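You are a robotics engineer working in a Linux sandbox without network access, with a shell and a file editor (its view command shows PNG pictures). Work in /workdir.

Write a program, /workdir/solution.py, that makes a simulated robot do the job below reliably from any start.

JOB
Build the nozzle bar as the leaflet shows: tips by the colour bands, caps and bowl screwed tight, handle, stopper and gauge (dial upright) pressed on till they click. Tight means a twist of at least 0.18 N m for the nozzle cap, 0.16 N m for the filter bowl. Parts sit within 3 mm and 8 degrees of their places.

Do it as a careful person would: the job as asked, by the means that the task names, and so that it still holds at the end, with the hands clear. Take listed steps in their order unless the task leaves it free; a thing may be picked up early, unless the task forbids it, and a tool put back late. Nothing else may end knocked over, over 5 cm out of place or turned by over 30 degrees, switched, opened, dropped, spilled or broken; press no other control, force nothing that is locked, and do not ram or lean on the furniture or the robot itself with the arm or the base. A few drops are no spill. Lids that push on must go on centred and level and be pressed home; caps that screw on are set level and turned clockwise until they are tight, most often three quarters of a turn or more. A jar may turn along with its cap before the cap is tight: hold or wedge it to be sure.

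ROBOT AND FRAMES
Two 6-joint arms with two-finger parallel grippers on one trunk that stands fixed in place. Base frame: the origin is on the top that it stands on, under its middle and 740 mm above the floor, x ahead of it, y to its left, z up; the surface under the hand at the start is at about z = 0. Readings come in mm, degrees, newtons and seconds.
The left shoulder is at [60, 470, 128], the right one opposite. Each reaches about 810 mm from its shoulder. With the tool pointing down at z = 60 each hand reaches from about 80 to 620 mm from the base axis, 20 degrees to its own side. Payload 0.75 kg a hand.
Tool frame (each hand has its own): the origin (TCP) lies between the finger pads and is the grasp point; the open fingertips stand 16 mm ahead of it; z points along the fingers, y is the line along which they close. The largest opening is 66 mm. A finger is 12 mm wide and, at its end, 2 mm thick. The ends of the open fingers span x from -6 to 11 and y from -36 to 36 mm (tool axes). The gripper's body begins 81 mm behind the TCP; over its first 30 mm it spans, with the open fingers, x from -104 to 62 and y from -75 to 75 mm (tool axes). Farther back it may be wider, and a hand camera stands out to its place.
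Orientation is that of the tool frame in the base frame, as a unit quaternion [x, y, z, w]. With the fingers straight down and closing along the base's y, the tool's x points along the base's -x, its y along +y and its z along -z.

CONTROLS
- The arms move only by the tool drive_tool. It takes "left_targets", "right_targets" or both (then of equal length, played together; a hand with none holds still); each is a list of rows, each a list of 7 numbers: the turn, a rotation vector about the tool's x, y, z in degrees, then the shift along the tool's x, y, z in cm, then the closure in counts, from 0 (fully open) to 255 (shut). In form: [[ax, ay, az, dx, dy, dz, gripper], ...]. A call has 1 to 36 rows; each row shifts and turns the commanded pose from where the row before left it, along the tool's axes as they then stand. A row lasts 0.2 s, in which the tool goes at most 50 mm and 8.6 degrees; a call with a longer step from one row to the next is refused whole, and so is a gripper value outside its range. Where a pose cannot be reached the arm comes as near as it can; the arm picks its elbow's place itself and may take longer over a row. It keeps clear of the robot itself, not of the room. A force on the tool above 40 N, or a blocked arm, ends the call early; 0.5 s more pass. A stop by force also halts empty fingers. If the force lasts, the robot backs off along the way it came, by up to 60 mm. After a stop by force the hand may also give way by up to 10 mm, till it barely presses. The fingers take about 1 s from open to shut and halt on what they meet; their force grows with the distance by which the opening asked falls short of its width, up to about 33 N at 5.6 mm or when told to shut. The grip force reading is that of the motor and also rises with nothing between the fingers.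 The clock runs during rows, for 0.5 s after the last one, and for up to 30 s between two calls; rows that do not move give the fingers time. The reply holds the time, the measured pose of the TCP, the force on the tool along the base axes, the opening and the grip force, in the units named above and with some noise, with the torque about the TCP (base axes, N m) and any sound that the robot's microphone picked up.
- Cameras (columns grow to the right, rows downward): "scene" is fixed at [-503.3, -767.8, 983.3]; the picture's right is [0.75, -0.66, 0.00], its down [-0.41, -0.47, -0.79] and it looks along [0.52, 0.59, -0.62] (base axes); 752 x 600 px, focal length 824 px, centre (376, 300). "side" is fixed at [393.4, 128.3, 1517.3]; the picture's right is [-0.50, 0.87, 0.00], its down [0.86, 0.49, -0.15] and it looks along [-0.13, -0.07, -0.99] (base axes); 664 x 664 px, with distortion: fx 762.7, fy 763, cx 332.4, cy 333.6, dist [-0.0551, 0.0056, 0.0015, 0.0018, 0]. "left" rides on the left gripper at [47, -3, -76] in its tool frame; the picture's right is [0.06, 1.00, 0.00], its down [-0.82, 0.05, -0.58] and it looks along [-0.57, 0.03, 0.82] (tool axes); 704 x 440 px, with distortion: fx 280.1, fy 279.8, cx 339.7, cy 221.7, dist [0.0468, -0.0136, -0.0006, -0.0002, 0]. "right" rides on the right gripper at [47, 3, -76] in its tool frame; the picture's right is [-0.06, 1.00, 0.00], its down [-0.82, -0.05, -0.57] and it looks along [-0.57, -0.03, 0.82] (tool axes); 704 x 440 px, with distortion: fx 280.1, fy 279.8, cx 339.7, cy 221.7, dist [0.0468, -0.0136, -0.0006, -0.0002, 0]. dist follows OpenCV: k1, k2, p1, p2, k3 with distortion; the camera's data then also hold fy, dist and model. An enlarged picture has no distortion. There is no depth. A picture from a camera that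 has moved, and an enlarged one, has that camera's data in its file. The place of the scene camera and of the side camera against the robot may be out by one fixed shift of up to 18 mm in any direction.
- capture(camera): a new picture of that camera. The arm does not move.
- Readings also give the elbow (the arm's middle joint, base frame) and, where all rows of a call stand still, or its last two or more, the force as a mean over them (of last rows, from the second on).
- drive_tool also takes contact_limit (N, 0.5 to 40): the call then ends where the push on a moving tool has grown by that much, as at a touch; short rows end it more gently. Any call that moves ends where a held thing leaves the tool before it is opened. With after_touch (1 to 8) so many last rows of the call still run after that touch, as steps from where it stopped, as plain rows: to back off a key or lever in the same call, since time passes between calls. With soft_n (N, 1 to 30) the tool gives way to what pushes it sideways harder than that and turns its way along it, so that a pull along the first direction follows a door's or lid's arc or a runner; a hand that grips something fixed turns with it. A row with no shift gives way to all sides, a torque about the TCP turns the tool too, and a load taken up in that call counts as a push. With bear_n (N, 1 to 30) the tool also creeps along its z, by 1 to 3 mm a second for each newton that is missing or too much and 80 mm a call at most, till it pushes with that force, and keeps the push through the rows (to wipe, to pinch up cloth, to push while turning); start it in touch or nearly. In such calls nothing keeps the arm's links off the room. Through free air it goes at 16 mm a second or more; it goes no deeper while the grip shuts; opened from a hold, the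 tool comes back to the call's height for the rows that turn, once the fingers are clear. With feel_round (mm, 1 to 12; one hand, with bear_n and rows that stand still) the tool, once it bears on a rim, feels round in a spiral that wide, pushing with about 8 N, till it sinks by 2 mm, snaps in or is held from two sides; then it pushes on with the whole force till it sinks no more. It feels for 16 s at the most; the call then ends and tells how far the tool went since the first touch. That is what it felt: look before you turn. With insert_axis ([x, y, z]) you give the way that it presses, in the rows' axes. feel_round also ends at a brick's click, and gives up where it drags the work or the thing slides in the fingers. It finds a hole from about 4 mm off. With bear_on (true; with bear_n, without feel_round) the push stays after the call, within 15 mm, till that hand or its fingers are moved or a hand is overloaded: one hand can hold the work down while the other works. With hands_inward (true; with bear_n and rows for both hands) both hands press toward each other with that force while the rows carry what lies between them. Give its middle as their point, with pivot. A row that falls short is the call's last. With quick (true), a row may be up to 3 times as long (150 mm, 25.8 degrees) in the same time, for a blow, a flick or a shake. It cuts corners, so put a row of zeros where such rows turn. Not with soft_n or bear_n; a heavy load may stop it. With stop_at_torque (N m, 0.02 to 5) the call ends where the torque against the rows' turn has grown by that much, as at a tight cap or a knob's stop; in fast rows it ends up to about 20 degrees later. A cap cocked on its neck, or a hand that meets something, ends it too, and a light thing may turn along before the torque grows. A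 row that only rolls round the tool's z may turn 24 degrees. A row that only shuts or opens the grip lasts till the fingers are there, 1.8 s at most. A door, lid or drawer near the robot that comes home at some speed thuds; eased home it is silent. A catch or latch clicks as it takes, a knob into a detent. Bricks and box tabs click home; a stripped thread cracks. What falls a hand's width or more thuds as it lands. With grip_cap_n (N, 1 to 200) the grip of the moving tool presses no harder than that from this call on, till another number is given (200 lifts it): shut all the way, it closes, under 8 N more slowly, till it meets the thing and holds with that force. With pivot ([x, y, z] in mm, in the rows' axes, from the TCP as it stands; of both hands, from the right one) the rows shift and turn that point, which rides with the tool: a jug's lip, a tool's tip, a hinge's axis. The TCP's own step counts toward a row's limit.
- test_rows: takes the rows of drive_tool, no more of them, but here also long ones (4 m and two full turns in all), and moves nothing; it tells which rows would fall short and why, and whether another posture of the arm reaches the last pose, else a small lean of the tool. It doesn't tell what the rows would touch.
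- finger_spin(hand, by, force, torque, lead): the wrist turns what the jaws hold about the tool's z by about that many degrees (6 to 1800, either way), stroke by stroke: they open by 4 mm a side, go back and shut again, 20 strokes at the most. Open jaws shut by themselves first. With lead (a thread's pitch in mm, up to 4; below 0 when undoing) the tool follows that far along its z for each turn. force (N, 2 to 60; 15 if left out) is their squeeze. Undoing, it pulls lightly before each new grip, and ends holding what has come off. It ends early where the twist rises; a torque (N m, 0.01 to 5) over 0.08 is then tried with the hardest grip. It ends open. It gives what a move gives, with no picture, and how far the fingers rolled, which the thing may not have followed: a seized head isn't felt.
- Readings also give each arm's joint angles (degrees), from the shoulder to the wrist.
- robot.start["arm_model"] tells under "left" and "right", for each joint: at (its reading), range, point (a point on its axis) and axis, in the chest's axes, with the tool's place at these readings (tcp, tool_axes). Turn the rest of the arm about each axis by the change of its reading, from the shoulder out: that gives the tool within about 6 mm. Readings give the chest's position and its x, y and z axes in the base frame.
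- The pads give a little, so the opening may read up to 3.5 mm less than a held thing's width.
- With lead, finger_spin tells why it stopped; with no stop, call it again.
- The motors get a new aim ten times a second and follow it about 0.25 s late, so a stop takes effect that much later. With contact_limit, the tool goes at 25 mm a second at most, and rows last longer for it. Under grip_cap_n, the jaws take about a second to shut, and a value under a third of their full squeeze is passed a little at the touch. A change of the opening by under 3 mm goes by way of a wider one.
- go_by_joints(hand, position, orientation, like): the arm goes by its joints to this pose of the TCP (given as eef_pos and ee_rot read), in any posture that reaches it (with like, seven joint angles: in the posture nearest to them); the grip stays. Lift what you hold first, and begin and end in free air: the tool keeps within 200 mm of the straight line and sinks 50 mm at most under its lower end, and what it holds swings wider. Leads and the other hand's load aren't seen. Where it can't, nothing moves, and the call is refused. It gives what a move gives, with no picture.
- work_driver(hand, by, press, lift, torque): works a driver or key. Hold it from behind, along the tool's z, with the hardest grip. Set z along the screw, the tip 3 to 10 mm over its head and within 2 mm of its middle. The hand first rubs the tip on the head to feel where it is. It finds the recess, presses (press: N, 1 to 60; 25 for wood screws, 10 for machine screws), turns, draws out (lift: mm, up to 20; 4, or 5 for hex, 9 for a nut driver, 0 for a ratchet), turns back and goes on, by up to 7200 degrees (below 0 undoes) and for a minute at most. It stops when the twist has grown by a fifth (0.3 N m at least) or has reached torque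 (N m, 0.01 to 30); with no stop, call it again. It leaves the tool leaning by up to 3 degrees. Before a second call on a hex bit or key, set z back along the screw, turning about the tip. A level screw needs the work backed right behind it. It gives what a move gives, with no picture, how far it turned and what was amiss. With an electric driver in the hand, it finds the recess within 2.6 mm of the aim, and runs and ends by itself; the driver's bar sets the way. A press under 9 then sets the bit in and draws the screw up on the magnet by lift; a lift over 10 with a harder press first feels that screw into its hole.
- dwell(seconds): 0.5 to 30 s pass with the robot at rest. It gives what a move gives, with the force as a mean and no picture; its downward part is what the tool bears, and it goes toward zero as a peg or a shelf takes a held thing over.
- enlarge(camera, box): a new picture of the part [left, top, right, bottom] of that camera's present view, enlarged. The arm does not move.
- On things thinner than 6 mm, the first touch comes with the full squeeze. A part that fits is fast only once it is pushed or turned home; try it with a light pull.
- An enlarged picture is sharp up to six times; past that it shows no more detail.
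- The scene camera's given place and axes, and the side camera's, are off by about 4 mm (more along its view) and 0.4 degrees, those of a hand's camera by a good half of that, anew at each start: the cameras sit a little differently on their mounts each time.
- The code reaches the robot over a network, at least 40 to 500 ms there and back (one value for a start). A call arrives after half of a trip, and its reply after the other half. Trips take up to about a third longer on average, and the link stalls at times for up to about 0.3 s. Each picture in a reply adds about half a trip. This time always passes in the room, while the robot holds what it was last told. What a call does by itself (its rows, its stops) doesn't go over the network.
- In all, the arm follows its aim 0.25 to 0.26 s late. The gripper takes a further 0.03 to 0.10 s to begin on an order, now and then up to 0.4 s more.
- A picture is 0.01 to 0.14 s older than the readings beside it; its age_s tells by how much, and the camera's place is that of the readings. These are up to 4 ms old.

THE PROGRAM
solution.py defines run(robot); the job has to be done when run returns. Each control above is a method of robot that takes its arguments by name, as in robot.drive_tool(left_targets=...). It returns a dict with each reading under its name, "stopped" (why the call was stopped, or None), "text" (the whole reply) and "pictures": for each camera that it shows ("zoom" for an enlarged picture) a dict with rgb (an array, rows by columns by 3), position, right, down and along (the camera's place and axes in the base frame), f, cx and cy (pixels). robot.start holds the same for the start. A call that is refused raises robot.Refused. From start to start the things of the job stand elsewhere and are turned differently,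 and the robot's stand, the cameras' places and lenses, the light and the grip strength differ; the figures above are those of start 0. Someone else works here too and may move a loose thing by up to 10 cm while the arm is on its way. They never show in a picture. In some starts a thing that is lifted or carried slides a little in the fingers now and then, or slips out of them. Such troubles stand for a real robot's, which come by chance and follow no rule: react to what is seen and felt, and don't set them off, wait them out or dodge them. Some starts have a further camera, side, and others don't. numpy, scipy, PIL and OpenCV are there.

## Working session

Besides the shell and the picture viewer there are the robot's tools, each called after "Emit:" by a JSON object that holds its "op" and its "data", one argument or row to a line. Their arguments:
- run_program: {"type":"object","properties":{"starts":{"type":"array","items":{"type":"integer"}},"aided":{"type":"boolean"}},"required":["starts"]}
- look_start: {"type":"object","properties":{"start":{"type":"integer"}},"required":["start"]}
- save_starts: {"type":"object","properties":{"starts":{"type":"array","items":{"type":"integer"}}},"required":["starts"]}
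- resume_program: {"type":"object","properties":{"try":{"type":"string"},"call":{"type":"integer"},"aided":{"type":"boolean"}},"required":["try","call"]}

Start 0 reads:
time_s: 0.0
left_eef_pos: [281.7, 215.4, 320.0]
left_ee_rot: [0.001, 1.0, 0.008, -0.007]
left_contact_force: [-1.1, -0.2, 0.6]
left_wrist_torque: [0.01, 0.01, 0.03]
left_opening: 65.9
left_grasp_force: 0.1
left_joint angles: [48.9, -0.7, 0.0, 73.1, 0.1, 108.8, 48.8]
left_elbow: [96.9, 428.0, 429.0]
right_eef_pos: [345.1, -67.4, 240.0]
right_ee_rot: [-0.005, 1.0, -0.01, -0.007]
right_contact_force: [-0.5, -0.5, 0.0]
right_wrist_torque: [-0.01, -0.01, 0.04]
right_opening: 65.9
right_grasp_force: 0.1
right_joint angles: [54.7, 32.8, 0.0, 39.4, 0.0, 109.2, 54.1]
right_elbow: [183.0, -297.0, 348.0]
chest position: [0.1, -0.1, 128.0]
chest axes: [[1.0, 0.0, 0.0], [0.0, 1.0, 0.0], [0.0, 0.0, 1.0]]
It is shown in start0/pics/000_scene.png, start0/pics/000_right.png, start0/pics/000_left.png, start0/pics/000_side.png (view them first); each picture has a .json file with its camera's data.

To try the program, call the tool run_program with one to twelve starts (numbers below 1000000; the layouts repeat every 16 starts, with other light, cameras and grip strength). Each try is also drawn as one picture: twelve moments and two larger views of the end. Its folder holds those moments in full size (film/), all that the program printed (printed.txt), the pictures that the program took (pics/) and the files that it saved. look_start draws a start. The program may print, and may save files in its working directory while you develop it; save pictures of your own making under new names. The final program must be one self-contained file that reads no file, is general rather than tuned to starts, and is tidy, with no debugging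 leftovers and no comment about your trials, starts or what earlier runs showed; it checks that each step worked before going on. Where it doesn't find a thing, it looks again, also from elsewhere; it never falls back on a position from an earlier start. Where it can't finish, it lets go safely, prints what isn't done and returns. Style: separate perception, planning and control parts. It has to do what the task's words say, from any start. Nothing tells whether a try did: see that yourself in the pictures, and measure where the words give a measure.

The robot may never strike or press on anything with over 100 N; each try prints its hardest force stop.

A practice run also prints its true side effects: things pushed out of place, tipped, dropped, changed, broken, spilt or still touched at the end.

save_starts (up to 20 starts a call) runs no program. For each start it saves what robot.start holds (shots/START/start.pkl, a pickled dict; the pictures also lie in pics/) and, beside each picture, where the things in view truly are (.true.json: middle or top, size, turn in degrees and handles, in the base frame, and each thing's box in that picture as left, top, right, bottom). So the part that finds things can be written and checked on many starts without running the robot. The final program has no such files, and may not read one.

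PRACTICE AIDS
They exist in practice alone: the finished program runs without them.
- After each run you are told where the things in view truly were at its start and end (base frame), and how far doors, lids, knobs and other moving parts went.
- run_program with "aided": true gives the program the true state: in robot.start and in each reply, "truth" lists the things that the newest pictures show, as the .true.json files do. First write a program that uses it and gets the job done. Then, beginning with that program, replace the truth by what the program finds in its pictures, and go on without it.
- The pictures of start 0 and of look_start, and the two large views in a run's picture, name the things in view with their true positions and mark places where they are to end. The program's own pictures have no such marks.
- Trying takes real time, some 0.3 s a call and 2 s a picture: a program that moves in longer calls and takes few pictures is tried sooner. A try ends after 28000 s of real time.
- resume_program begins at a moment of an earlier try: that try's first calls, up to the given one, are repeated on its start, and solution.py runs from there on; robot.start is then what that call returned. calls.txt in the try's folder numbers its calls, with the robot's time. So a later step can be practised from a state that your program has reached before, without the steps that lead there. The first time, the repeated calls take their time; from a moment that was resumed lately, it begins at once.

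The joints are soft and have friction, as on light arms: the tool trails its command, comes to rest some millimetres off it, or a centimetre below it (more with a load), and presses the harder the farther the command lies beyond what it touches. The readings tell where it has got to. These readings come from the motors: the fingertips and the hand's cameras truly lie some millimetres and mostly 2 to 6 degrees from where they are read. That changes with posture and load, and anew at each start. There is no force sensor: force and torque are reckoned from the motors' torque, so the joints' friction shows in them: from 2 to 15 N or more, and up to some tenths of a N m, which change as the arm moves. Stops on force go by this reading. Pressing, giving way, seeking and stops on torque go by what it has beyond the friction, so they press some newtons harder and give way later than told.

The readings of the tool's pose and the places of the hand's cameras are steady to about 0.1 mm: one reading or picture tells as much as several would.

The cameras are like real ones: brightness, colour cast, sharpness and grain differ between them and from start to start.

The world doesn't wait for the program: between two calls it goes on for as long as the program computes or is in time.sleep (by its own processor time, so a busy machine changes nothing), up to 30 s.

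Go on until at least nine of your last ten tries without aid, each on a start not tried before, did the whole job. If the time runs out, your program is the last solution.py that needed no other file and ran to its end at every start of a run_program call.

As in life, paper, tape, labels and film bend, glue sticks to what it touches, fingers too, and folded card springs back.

```bash
cd /workdir; ls -laR . | head -50; cat start0/pics/*.json; nproc; free -g; python3 -V
```

```text
.:
total 16
drwxr-xr-x  4 agent agent 4096 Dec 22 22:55 .
drwxr-xr-x 22 root  root  4096 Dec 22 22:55 ..
drwxr-xr-x  2 agent agent 4096 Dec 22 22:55 pics
drwxr-xr-x  3 agent agent 4096 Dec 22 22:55 start0

./pics:
total 8
drwxr-xr-x 2 agent agent 4096 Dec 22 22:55 .
drwxr-xr-x 4 agent agent 4096 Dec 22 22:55 ..

./start0:
total 12
drwxr-xr-x 3 agent agent 4096 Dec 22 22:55 .
drwxr-xr-x 4 agent agent 4096 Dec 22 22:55 ..
drwxr-xr-x 2 agent agent 4096 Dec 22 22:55 pics

./start0/pics:
total 2064
drwxr-xr-x 2 agent agent   4096 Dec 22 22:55 .
drwxr-xr-x 3 agent agent   4096 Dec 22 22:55 ..
-rw-r--r-- 1 agent agent    273 Jan  1  1970 000_left.json
-rw-r--r-- 1 agent agent 373598 Jan  1  1970 000_left.png
-rw-r--r-- 1 agent agent    276 Jan  1  1970 000_right.json
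-rw-r--r-- 1 agent agent 459045 Jan  1  1970 000_right.png
-rw-r--r-- 1 agent agent    194 Jan  1  1970 000_scene.json
-rw-r--r-- 1 agent agent 712543 Jan  1  1970 000_scene.png
-rw-r--r-- 1 agent agent    273 Jan  1  1970 000_side.json
-rw-r--r-- 1 agent agent 534956 Jan  1  1970 000_side.png
{"position": [234.9, 211.2, 395.7], "right": [-0.0578, 0.9982, 0.0154], "down": [0.8242, 0.039, 0.565], "along": [0.5634, 0.0454, -0.8249], "f": 280.1, "cx": 339.7, "cy": 221.7, "fy": 279.8, "dist": [0.0468, -0.0136, -0.0006, -0.0002, 0], "model": "radial", "age_s": 0.046}{"position": [297.5, -63.6, 315.6], "right": [0.0494, 0.9986, -0.0204], "down": [0.8247, -0.0292, 0.5647], "along": [0.5633, -0.0446, -0.825], "f": 280.1, "cx": 339.7, "cy": 221.7, "fy": 279.8, "dist": [0.0468, -0.0136, -0.0006, -0.0002, 0], "model": "radial", "age_s": 0.043}{"position": [-503.3, -767.8, 983.3], "right": [0.753, -0.658, 0.0], "down": [-0.4073, -0.4661, -0.7854], "along": [0.5168, 0.5914, -0.619], "f": 824.2, "cx": 376.0, "cy": 300.0, "age_s": 0.033}{"position": [393.4, 128.3, 1517.3], "right": [-0.4966, 0.868, 0.0], "down": [0.8587, 0.4913, -0.1457], "along": [-0.1265, -0.0724, -0.9893], "f": 762.7, "cx": 332.4, "cy": 333.6, "fy": 763.0, "dist": [-0.0551, 0.0056, 0.0015, 0.0018, 0], "model": "radial", "age_s": 0.022}2
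               total        used        free      shared  buff/cache   available
Mem:               3           0           3           0           0           3
Swap:              0           0           0
Python 3.13.15
```

View /workdir/start0/pics/000_scene.png

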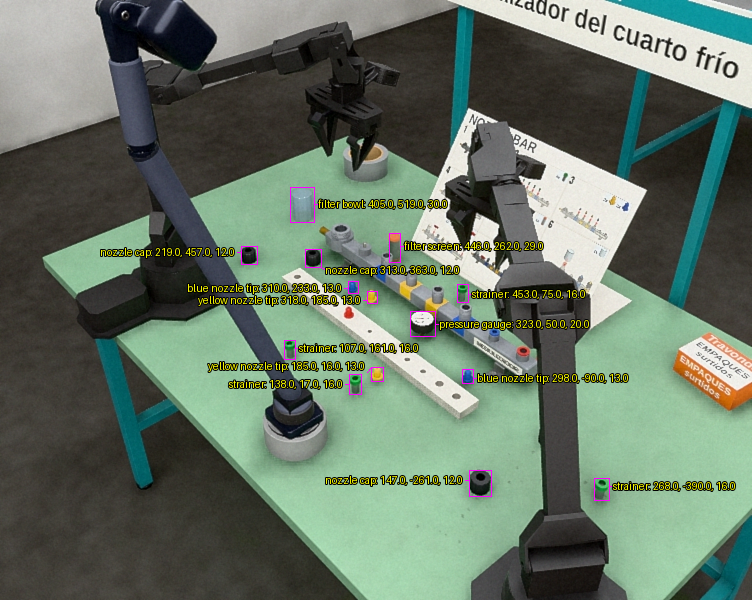

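View /workdir/start0/pics/000_right.png

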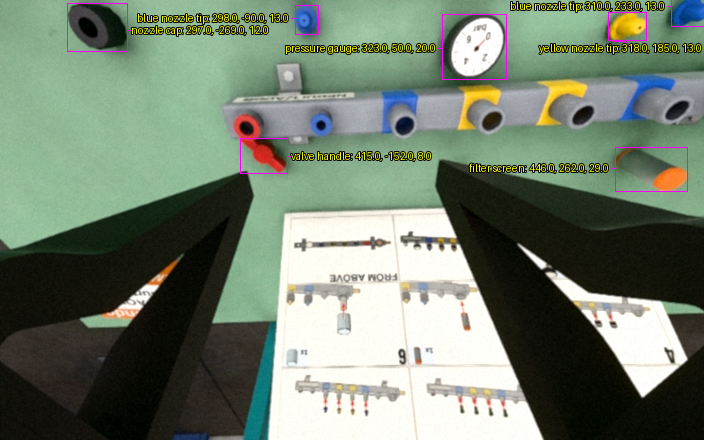

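View /workdir/start0/pics/000_left.png

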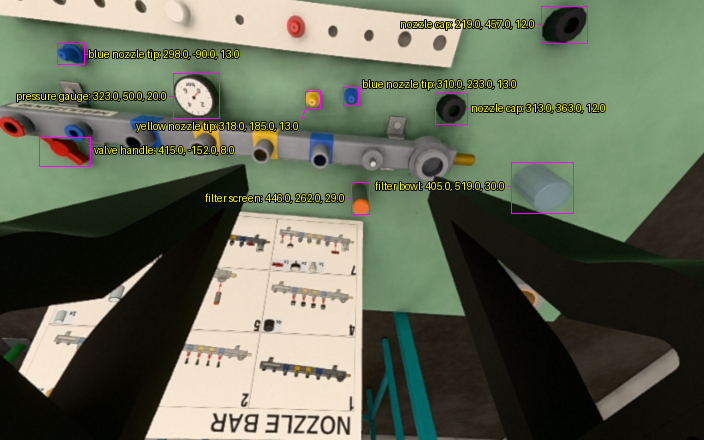

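View /workdir/start0/pics/000_side.png

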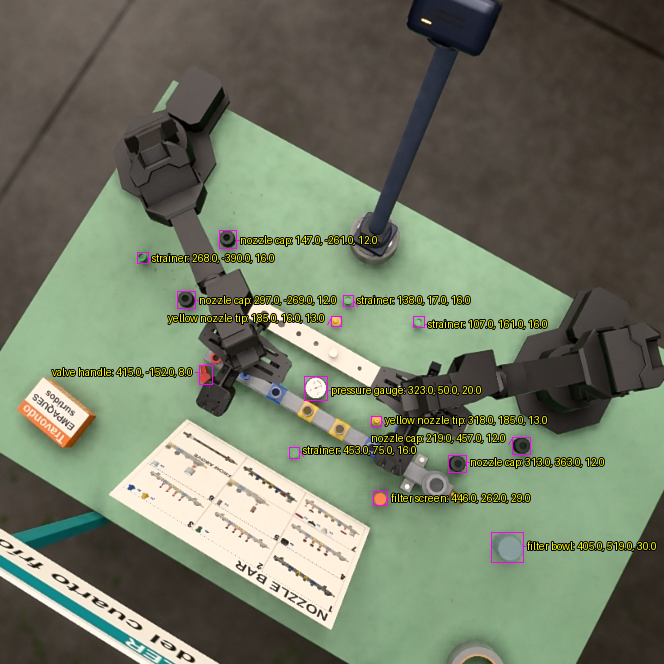

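Emit:
{"op": "save_starts", "data": {
  "starts": [0,1,2,3,4,5,6,7,8,9,10,11,12,13,14,15]
}}

```text
shots/0: start.pkl, pics/000_scene.true.json, pics/000_right.true.json, pics/000_left.true.json, pics/000_side.true.json
shots/1: start.pkl, pics/000_scene.true.json, pics/000_right.true.json, pics/000_left.true.json, pics/000_side.true.json
shots/2: start.pkl, pics/000_scene.true.json, pics/000_right.true.json, pics/000_left.true.json, pics/000_side.true.json
shots/3: start.pkl, pics/000_scene.true.json, pics/000_right.true.json, pics/000_left.true.json, pics/000_side.true.json
shots/4: start.pkl, pics/000_scene.true.json, pics/000_right.true.json, pics/000_left.true.json, pics/000_side.true.json
shots/5: start.pkl, pics/000_scene.true.json, pics/000_right.true.json, pics/000_left.true.json, pics/000_side.true.json
shots/6: start.pkl, pics/000_scene.true.json, pics/000_right.true.json, pics/000_left.true.json, pics/000_side.true.json
shots/7: start.pkl, pics/000_scene.true.json, pics/000_right.true.json, pics/000_left.true.json, pics/000_side.true.json
shots/8: start.pkl, pics/000_scene.true.json, pics/000_right.true.json, pics/000_left.true.json, pics/000_side.true.json
shots/9: start.pkl, pics/000_scene.true.json, pics/000_right.true.json, pics/000_left.true.json, pics/000_side.true.json
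shots/10: start.pkl, pics/000_scene.true.json, pics/000_right.true.json, pics/000_left.true.json, pics/000_side.true.json
shots/11: start.pkl, pics/000_scene.true.json, pics/000_right.true.json, pics/000_left.true.json, pics/000_side.true.json
shots/12: start.pkl, pics/000_scene.true.json, pics/000_right.true.json, pics/000_left.true.json, pics/000_side.true.json
shots/13: start.pkl, pics/000_scene.true.json, pics/000_right.true.json, pics/000_left.true.json, pics/000_side.true.json
shots/14: start.pkl, pics/000_scene.true.json, pics/000_right.true.json, pics/000_left.true.json, pics/000_side.true.json
shots/15: start.pkl, pics/000_scene.true.json, pics/000_right.true.json, pics/000_left.true.json, pics/000_side.true.json
```

Emit:
{"op": "look_start", "data": {
  "start": 1
}}

```text
time_s: 0.0
left_eef_pos: [320.6, 148.8, 241.9]
left_ee_rot: [0.004, 1.0, 0.008, -0.006]
left_contact_force: [0.4, 0.1, -0.3]
left_wrist_torque: [-0.02, -0.03, -0.05]
left_opening: 66.1
left_grasp_force: 0.0
left_joint angles: [50.9, 11.7, 0.0, 72.2, 0.0, 97.3, 50.5]
left_elbow: [135.1, 377.2, 410.0]
right_eef_pos: [335.5, -107.0, 240.7]
right_ee_rot: [-0.005, 1.0, -0.008, -0.007]
right_contact_force: [-0.6, -0.4, -0.1]
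right_wrist_torque: [0.01, 0.01, -0.01]
right_opening: 66.1
right_grasp_force: 0.1
right_joint angles: [52.8, 21.5, 0.0, 57.9, 0.1, 101.8, 52.2]
right_elbow: [160.0, -338.0, 385.1]
chest position: [-0.1, -0.1, 128.0]
chest axes: [[1.0, -0.0004, 0.0], [0.0004, 1.0, 0.0], [0.0, 0.0, 1.0]]
pictures: runs/002_start1/pics/000_scene.png, runs/002_start1/pics/000_right.png, runs/002_start1/pics/000_left.png, runs/002_start1/pics/000_side.png
```

```bash
cd /workdir; cat shots/0/pics/000_side.true.json; echo; cat shots/0/pics/000_scene.true.json; echo; python3 -c "
import pickle
s=pickle.load(open('shots/0/start.pkl','rb'))
for k,v in s.items():
    if k=='pictures':
        for c,p in v.items(): print(c,{a:(b.shape if a=='rgb' else b) for a,b in p.items()})
    else: print(k,':',v)
"; pip list 2>/dev/null; which gcc g++ cc
```

```text
{"time_s": 0.0, "things": [{"name": "strainer", "centre": [107.0, 161.0, 16.0], "size": [20.0, 20.0, 32.0], "yaw": 35.0, "tilt": 0, "foot_top_z": [0.0, 32.0], "box": [413, 316, 424, 327]}, {"name": "strainer", "centre": [453.0, 75.0, 16.0], "size": [20.0, 20.0, 32.0], "yaw": 58.0, "tilt": 0, "foot_top_z": [0.0, 32.0], "box": [289, 447, 299, 458]}, {"name": "strainer", "centre": [138.0, 17.0, 16.0], "size": [20.0, 20.0, 32.0], "yaw": 44.0, "tilt": 0, "foot_top_z": [0.0, 32.0], "box": [343, 295, 353, 306]}, {"name": "strainer", "centre": [268.0, -390.0, 16.0], "size": [20.0, 20.0, 32.0], "yaw": 162.0, "tilt": 0, "foot_top_z": [0.0, 32.0], "box": [137, 252, 148, 263]}, {"name": "blue nozzle tip", "centre": [310.0, 233.0, 13.0], "size": [20.0, 20.0, 25.0], "yaw": 104.0, "tilt": 0, "foot_top_z": [0.0, 25.0]}, {"name": "blue nozzle tip", "centre": [298.0, -90.0, 13.0], "size": [20.0, 20.0, 25.0], "yaw": -14.0, "tilt": 0, "foot_top_z": [0.0, 25.0]}, {"name":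 "yellow nozzle tip", "centre": [318.0, 185.0, 13.0], "size": [20.0, 20.0, 25.0], "yaw": 144.0, "tilt": 0, "foot_top_z": [0.0, 25.0], "box": [371, 416, 381, 426]}, {"name": "yellow nozzle tip", "centre": [185.0, 16.0, 13.0], "size": [20.0, 20.0, 25.0], "yaw": -104.0, "tilt": 0, "foot_top_z": [0.0, 25.0], "box": [331, 316, 341, 326]}, {"name": "filter screen", "centre": [446.0, 262.0, 29.0], "size": [24.0, 24.0, 58.0], "yaw": -154.0, "tilt": 0, "foot_top_z": [0.0, 58.0], "box": [373, 491, 387, 505]}, {"name": "nozzle cap", "centre": [219.0, 457.0, 12.0], "size": [32.0, 32.0, 24.0], "yaw": -47.0, "tilt": 0, "foot_top_z": [0.0, 24.0], "box": [512, 437, 530, 454]}, {"name": "nozzle cap", "centre": [313.0, 363.0, 12.0], "size": [32.0, 32.0, 24.0], "yaw": -160.0, "tilt": 0, "foot_top_z": [0.0, 24.0], "box": [448, 455, 466, 472]}, {"name": "nozzle cap", "centre": [297.0, -269.0, 12.0], "size": [32.0, 32.0, 24.0], "yaw": 55.0, "tilt": 0, "foot_top_z": [0.0, 24.0], "box": [177, 291, 195, 308]}, {"name": "nozzle cap", "centre": [147.0, -261.0, 12.0], "size": [32.0, 32.0, 24.0], "yaw": -154.0, "tilt": 0, "foot_top_z": [0.0, 24.0], "box": [219, 230, 236, 248]}, {"name": "filter bowl", "centre": [405.0, 519.0, 30.0], "size": [50.0, 50.0, 60.0], "yaw": -80.0, "tilt": 0, "foot_top_z": [0.0, 61.0], "box": [491, 532, 523, 562]}, {"name": "valve handle", "centre": [415.0, -152.0, 8.0], "size": [56.0, 22.0, 16.0], "yaw": 41.0, "tilt": 0, "foot_top_z": [0.0, 16.0], "box": [199, 365, 212, 384]}, {"name": "pressure gauge", "centre": [323.0, 50.0, 20.0], "size": [44.0, 44.0, 40.0], "yaw": -85.0, "tilt": 0, "foot_top_z": [0.0, 40.0], "box": [304, 376, 327, 400]}]}
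{"time_s": 0.0, "things": [{"name": "strainer", "centre": [107.0, 161.0, 16.0], "size": [20.0, 20.0, 32.0], "yaw": 35.0, "tilt": 0, "foot_top_z": [0.0, 32.0], "box": [284, 340, 295, 359]}, {"name": "strainer", "centre": [453.0, 75.0, 16.0], "size": [20.0, 20.0, 32.0], "yaw": 58.0, "tilt": 0, "foot_top_z": [0.0, 32.0], "box": [457, 284, 468, 302]}, {"name": "strainer", "centre": [138.0, 17.0, 16.0], "size": [20.0, 20.0, 32.0], "yaw": 44.0, "tilt": 0, "foot_top_z": [0.0, 32.0], "box": [349, 374, 361, 394]}, {"name": "strainer", "centre": [268.0, -390.0, 16.0], "size": [20.0, 20.0, 32.0], "yaw": 162.0, "tilt": 0, "foot_top_z": [0.0, 32.0], "box": [594, 478, 609, 500]}, {"name": "blue nozzle tip", "centre": [310.0, 233.0, 13.0], "size": [20.0, 20.0, 25.0], "yaw": 104.0, "tilt": 0, "foot_top_z": [0.0, 25.0], "box": [348, 281, 358, 293]}, {"name": "blue nozzle tip", "centre": [298.0, -90.0, 13.0], "size": [20.0, 20.0, 25.0], "yaw": -14.0, "tilt": 0, "foot_top_z": [0.0, 25.0], "box": [462, 369, 473, 383]}, {"name": "yellow nozzle tip", "centre": [318.0, 185.0, 13.0], "size": [20.0, 20.0, 25.0], "yaw": 144.0, "tilt": 0, "foot_top_z": [0.0, 25.0], "box": [367, 291, 377, 303]}, {"name": "yellow nozzle tip", "centre": [185.0, 16.0, 13.0], "size": [20.0, 20.0, 25.0], "yaw": -104.0, "tilt": 0, "foot_top_z": [0.0, 25.0], "box": [371, 367, 383, 381]}, {"name": "filter screen", "centre": [446.0, 262.0, 29.0], "size": [24.0, 24.0, 58.0], "yaw": -154.0, "tilt": 0, "foot_top_z": [0.0, 58.0], "box": [389, 233, 400, 262]}, {"name": "nozzle cap", "centre": [219.0, 457.0, 12.0], "size": [32.0, 32.0, 24.0], "yaw": -47.0, "tilt": 0, "foot_top_z": [0.0, 24.0], "box": [241, 246, 257, 264]}, {"name": "nozzle cap", "centre": [313.0, 363.0, 12.0], "size": [32.0, 32.0, 24.0], "yaw": -160.0, "tilt": 0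, "foot_top_z": [0.0, 24.0], "box": [305, 249, 321, 267]}, {"name": "nozzle cap", "centre": [297.0, -269.0, 12.0], "size": [32.0, 32.0, 24.0], "yaw": 55.0, "tilt": 0, "foot_top_z": [0.0, 24.0]}, {"name": "nozzle cap", "centre": [147.0, -261.0, 12.0], "size": [32.0, 32.0, 24.0], "yaw": -154.0, "tilt": 0, "foot_top_z": [0.0, 24.0], "box": [469, 470, 491, 496]}, {"name": "filter bowl", "centre": [405.0, 519.0, 30.0], "size": [50.0, 50.0, 60.0], "yaw": -80.0, "tilt": 0, "foot_top_z": [0.0, 61.0], "box": [290, 187, 314, 222]}, {"name": "valve handle", "centre": [415.0, -152.0, 8.0], "size": [56.0, 22.0, 16.0], "yaw": 41.0, "tilt": 0, "foot_top_z": [0.0, 16.0]}, {"name": "pressure gauge", "centre": [323.0, 50.0, 20.0], "size": [44.0, 44.0, 40.0], "yaw": -85.0, "tilt": 0, "foot_top_z": [0.0, 40.0], "box": [410, 311, 435, 336]}]}
stopped : None
text : time_s: 0.0
left_eef_pos: [281.7, 215.4, 320.0]
left_ee_rot: [0.001, 1.0, 0.008, -0.007]
left_contact_force: [-1.1, -0.2, 0.6]
left_wrist_torque: [0.01, 0.01, 0.03]
left_opening: 65.9
left_grasp_force: 0.1
left_joint angles: [48.9, -0.7, 0.0, 73.1, 0.1, 108.8, 48.8]
left_elbow: [96.9, 428.0, 429.0]
right_eef_pos: [345.1, -67.4, 240.0]
right_ee_rot: [-0.005, 1.0, -0.01, -0.007]
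right_contact_force: [-0.5, -0.5, 0.0]
right_wrist_torque: [-0.01, -0.01, 0.04]
right_opening: 65.9
right_grasp_force: 0.1
right_joint angles: [54.7, 32.8, 0.0, 39.4, 0.0, 109.2, 54.1]
right_elbow: [183.0, -297.0, 348.0]
chest position: [0.1, -0.1, 128.0]
chest axes: [[1.0, 0.0, 0.0], [0.0, 1.0, 0.0], [0.0, 0.0, 1.0]]
time_s : 0.0
left_eef_pos : [281.7, 215.4, 320.0]
left_ee_rot : [0.001, 1.0, 0.008, -0.007]
left_contact_force : [-1.1, -0.2, 0.6]
left_wrist_torque : [0.01, 0.01, 0.03]
left_opening : 65.9
left_grasp_force : 0.1
left_joint angles : [48.9, -0.7, 0.0, 73.1, 0.1, 108.8, 48.8]
left_elbow : [96.9, 428.0, 429.0]
right_eef_pos : [345.1, -67.4, 240.0]
right_ee_rot : [-0.005, 1.0, -0.01, -0.007]
right_contact_force : [-0.5, -0.5, 0.0]
right_wrist_torque : [-0.01, -0.01, 0.04]
right_opening : 65.9
right_grasp_force : 0.1
right_joint angles : [54.7, 32.8, 0.0, 39.4, 0.0, 109.2, 54.1]
right_elbow : [183.0, -297.0, 348.0]
chest position : [0.1, -0.1, 128.0]
chest axes : [[1.0, 0.0, 0.0], [0.0, 1.0, 0.0], [0.0, 0.0, 1.0]]
scene {'position': array([-503.3, -767.8,  983.3]), 'right': array([ 0.753, -0.658,  0.   ]), 'down': array([-0.4073, -0.4661, -0.7854]), 'along': array([ 0.5168,  0.5914, -0.619 ]), 'f': 824.2, 'cx': 376.0, 'cy': 300.0, 'age_s': 0.033, 'rgb': (600, 752, 3)}
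right {'position': array([297.5, -63.6, 315.6]), 'right': array([ 0.0494,  0.9986, -0.0204]), 'down': array([ 0.8247, -0.0292,  0.5647]), 'along': array([ 0.5633, -0.0446, -0.825 ]), 'f': 280.1, 'cx': 339.7, 'cy': 221.7, 'fy': 279.8, 'dist': array([ 0.0468, -0.0136, -0.0006, -0.0002,  0.    ]), 'model': 'radial', 'age_s': 0.043, 'rgb': (440, 704, 3)}
left {'position': array([234.9, 211.2, 395.7]), 'right': array([-0.0578,  0.9982,  0.0154]), 'down': array([0.8242, 0.039 , 0.565 ]), 'along': array([ 0.5634,  0.0454, -0.8249]), 'f': 280.1, 'cx': 339.7, 'cy': 221.7, 'fy': 279.8, 'dist': array([ 0.0468, -0.0136, -0.0006, -0.0002,  0.    ]), 'model': 'radial', 'age_s': 0.046, 'rgb': (440, 704, 3)}
side {'position': array([ 393.4,  128.3, 1517.3]), 'right': array([-0.4966,  0.868 ,  0.    ]), 'down': array([ 0.8587,  0.4913, -0.1457]), 'along': array([-0.1265, -0.0724, -0.9893]), 'f': 762.7, 'cx': 332.4, 'cy': 333.6, 'fy': 763.0, 'dist': array([-0.0551,  0.0056,  0.0015,  0.0018,  0.    ]), 'model': 'radial', 'age_s': 0.022, 'rgb': (664, 664, 3)}
arm_model : {'left': {'at': [48.95, -0.7, 0.0, 73.06, 0.05, 108.81, 48.8], 'range': [[-175.0, 175.0], [-104.0, 70.0], [0.0, 0.0], [2.0, 178.0], [-175.0, 175.0], [-105.0, 126.0], [-175.0, 175.0]], 'point': [[60.0, 470.0, -48.0], [60.0, 470.0, 0.0], [60.0, 470.0, 0.0], [96.7, 427.9, 300.7], [221.9, 284.1, 361.4], [284.5, 212.3, 391.7], [283.0, 213.8, 286.9]], 'axis': [[0.0, 0.0, -1.0], [0.7541, 0.6568, 0.0], [0.0, 0.0, 0.0], [0.7541, 0.6568, 0.0], [-0.6259, 0.7186, -0.303], [0.7543, 0.6566, -0.0009], [0.0141, -0.0149, 0.9998]], 'slides': [False, False, False, False, False, False, False], 'tcp': [281.7, 215.3, 192.0], 'tool_axes': [[-0.9999, 0.0019, 0.0133], [0.0021, 0.9999, 0.0149], [-0.0133, 0.0149, -0.9998]]}, 'right': {'at': [54.71,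 32.78, 0.0, 39.41, 0.04, 109.2, 54.09], 'range': [[-175.0, 175.0], [-104.0, 70.0], [0.0, 0.0], [2.0, 178.0], [-175.0, 175.0], [-105.0, 126.0], [-175.0, 175.0]], 'point': [[60.0, -470.0, -48.0], [60.0, -470.0, 0.0], [60.0, -470.0, 0.0], [182.8, -296.6, 220.0], [292.8, -141.1, 281.2], [347.8, -63.4, 311.7], [346.3, -65.5, 207.0]], 'axis': [[0.0, 0.0, 1.0], [-0.8162, 0.5778, 0.0], [0.0, 0.0, 0.0], [-0.8162, 0.5778, 0.0], [0.5501, 0.7771, 0.3057], [-0.8163, 0.5776, 0.0007], [-0.0146, -0.0195, -0.9997]], 'slides': [False, False, False, False, False, False, False], 'tcp': [345.0, -67.3, 112.0], 'tool_axes': [[-0.9999, -0.01, 0.014], [-0.0103, 0.9998, -0.0194], [-0.0138, -0.0195, -0.9997]]}}which: no gcc in (/usr/local/sbin:/usr/local/bin:/usr/sbin:/usr/bin:/sbin:/bin)
which: no g++ in (/usr/local/sbin:/usr/local/bin:/usr/sbin:/usr/bin:/sbin:/bin)
which: no cc in (/usr/local/sbin:/usr/local/bin:/usr/sbin:/usr/bin:/sbin:/bin)
```

View /workdir/runs/002_start1/pics/000_scene.png

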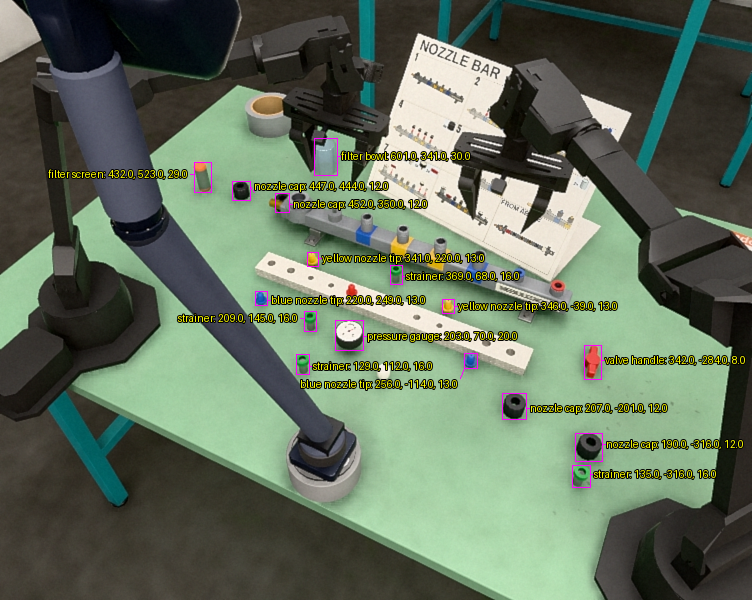

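View /workdir/runs/002_start1/pics/000_side.png

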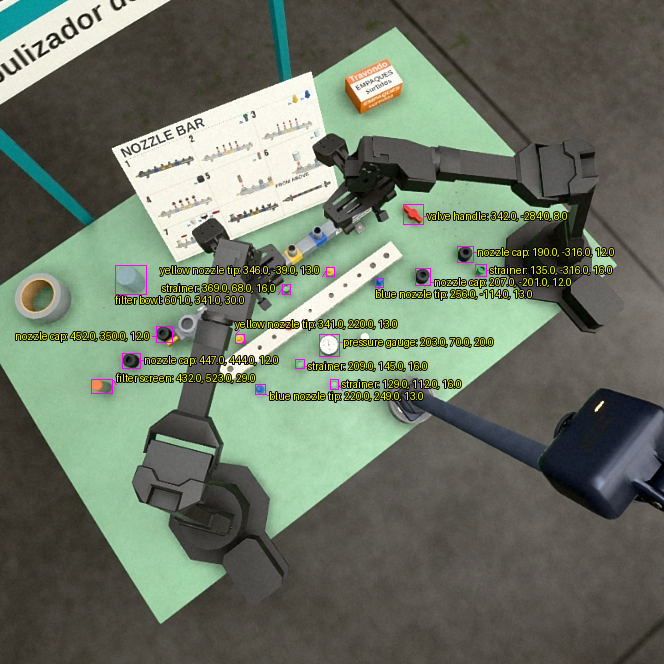

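```bash
cd /workdir; python3 -c "
import pickle,cv2,numpy as np,json
for cam,name in (('scene','m_scene'),('side','m_side')):
  ims=[]
  for i in range(16):
    s=pickle.load(open(f'shots/{i}/start.pkl','rb'))
    p=s['pictures'][cam]
    print(i,cam,p['position'],p['f'],p['rgb'].shape, 'dist' in p)
    im=cv2.resize(p['rgb'][:,:,::-1],(480,420),interpolation=cv2.INTER_AREA)
    cv2.putText(im,str(i),(5,30),0,1,(0,0,255),2)
    ims.append(im)
  cv2.imwrite(f'pics/{name}.png',np.vstack([np.hstack(ims[k*4:k*4+4]) for k in range(4)]))
names=set()
for i in range(16):
  for c in ('scene','side','left','right'):
    for t in json.load(open(f'shots/{i}/pics/000_{c}.true.json'))['things']: names.add((t['name'],tuple(t['size']),t['tilt']))
print(names)
import scipy,PIL; print(cv2.__version__,np.__version__,scipy.__version__)
"
```

```text
0 scene [-503.3 -767.8  983.3] 824.2 (600, 752, 3) False
1 scene [-359.1 -267.1  817.3] 655.8 (600, 752, 3) False
2 scene [-318.2 -445.4  794. ] 716.1 (600, 752, 3) False
3 scene [-300.9  669.2 1268.7] 824.2 (600, 752, 3) False
4 scene [740.1 495.9 843.1] 626.7 (600, 752, 3) False
5 scene [-586.2 -869.2  924.7] 824.2 (600, 752, 3) False
6 scene [-364.   534.5  646.5] 590.4 (600, 752, 3) False
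7 scene [-136.8 -458.8 1010. ] 711.0 (600, 752, 3) False
8 scene [-122.7  516.3  934.9] 628.3 (600, 752, 3) False
9 scene [-153.  -483.3  963.1] 710.7 (600, 752, 3) False
10 scene [ 787.4 -297.9  954.3] 707.4 (600, 752, 3) False
11 scene [-365.4 -665.6 1163.5] 820.1 (600, 752, 3) False
12 scene [684.1 631.5 677.1] 642.5 (600, 752, 3) False
13 scene [-303.7 -508.4  875.3] 740.7 (600, 752, 3) False
14 scene [ -83.4    2.3 1134.9] 673.4 (600, 752, 3) False
15 scene [-325.6 -598.1 1266.1] 824.2 (600, 752, 3) False
0 side [ 393.4  128.3 1517.3] 762.7 (664, 664, 3) True
1 side [  34.8  186.6 1118.1] 507.3 (664, 664, 3) True
2 side [ 150.   112.5 1124.7] 517.1 (664, 664, 3) True
3 side [ -25.7   21.8 1143.1] 627.5 (664, 664, 3) True
4 side [ -87.   156.8 1059.6] 569.5 (664, 664, 3) True
5 side [-303.2 -154.  1463. ] 760.1 (664, 664, 3) True
6 side [ -65.  -208.5 1065.9] 574.0 (664, 664, 3) True
7 side [ -40.1  158.3 1173.7] 582.5 (664, 664, 3) True
8 side [-138.4 -161.9 1461.6] 833.0 (664, 664, 3) True
9 side [-259.3   90.4 1450.9] 742.0 (664, 664, 3) True
10 side [-117.  -438.9  954.8] 631.1 (664, 664, 3) True
11 side [ 110.6   12.2 1127. ] 565.2 (664, 664, 3) True
12 side [  87.3   34.8 1094.6] 583.1 (664, 664, 3) True
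13 side [-133.9  359.5 1419.4] 757.5 (664, 664, 3) True
14 side [ 269.6 -448.4 1435.2] 833.0 (664, 664, 3) True
15 side [-223.3   63.1 1474. ] 812.5 (664, 664, 3) True
{('pressure gauge', (44.0, 44.0, 40.0), 0), ('nozzle cap', (32.0, 32.0, 24.0), 0), ('filter screen', (24.0, 24.0, 58.0), 0), ('strainer', (20.0, 20.0, 32.0), 0), ('pressure gauge', (44.0, 44.0, 40.0), 50), ('yellow nozzle tip', (20.0, 20.0, 25.0), 0), ('filter bowl', (50.0, 50.0, 60.0), 0), ('valve handle', (56.0, 22.0, 16.0), 0), ('yellow nozzle tip', (20.0, 20.0, 25.0), 105), ('blue nozzle tip', (20.0, 20.0, 25.0), 0)}
4.12.0 2.3.5 1.16.1
```

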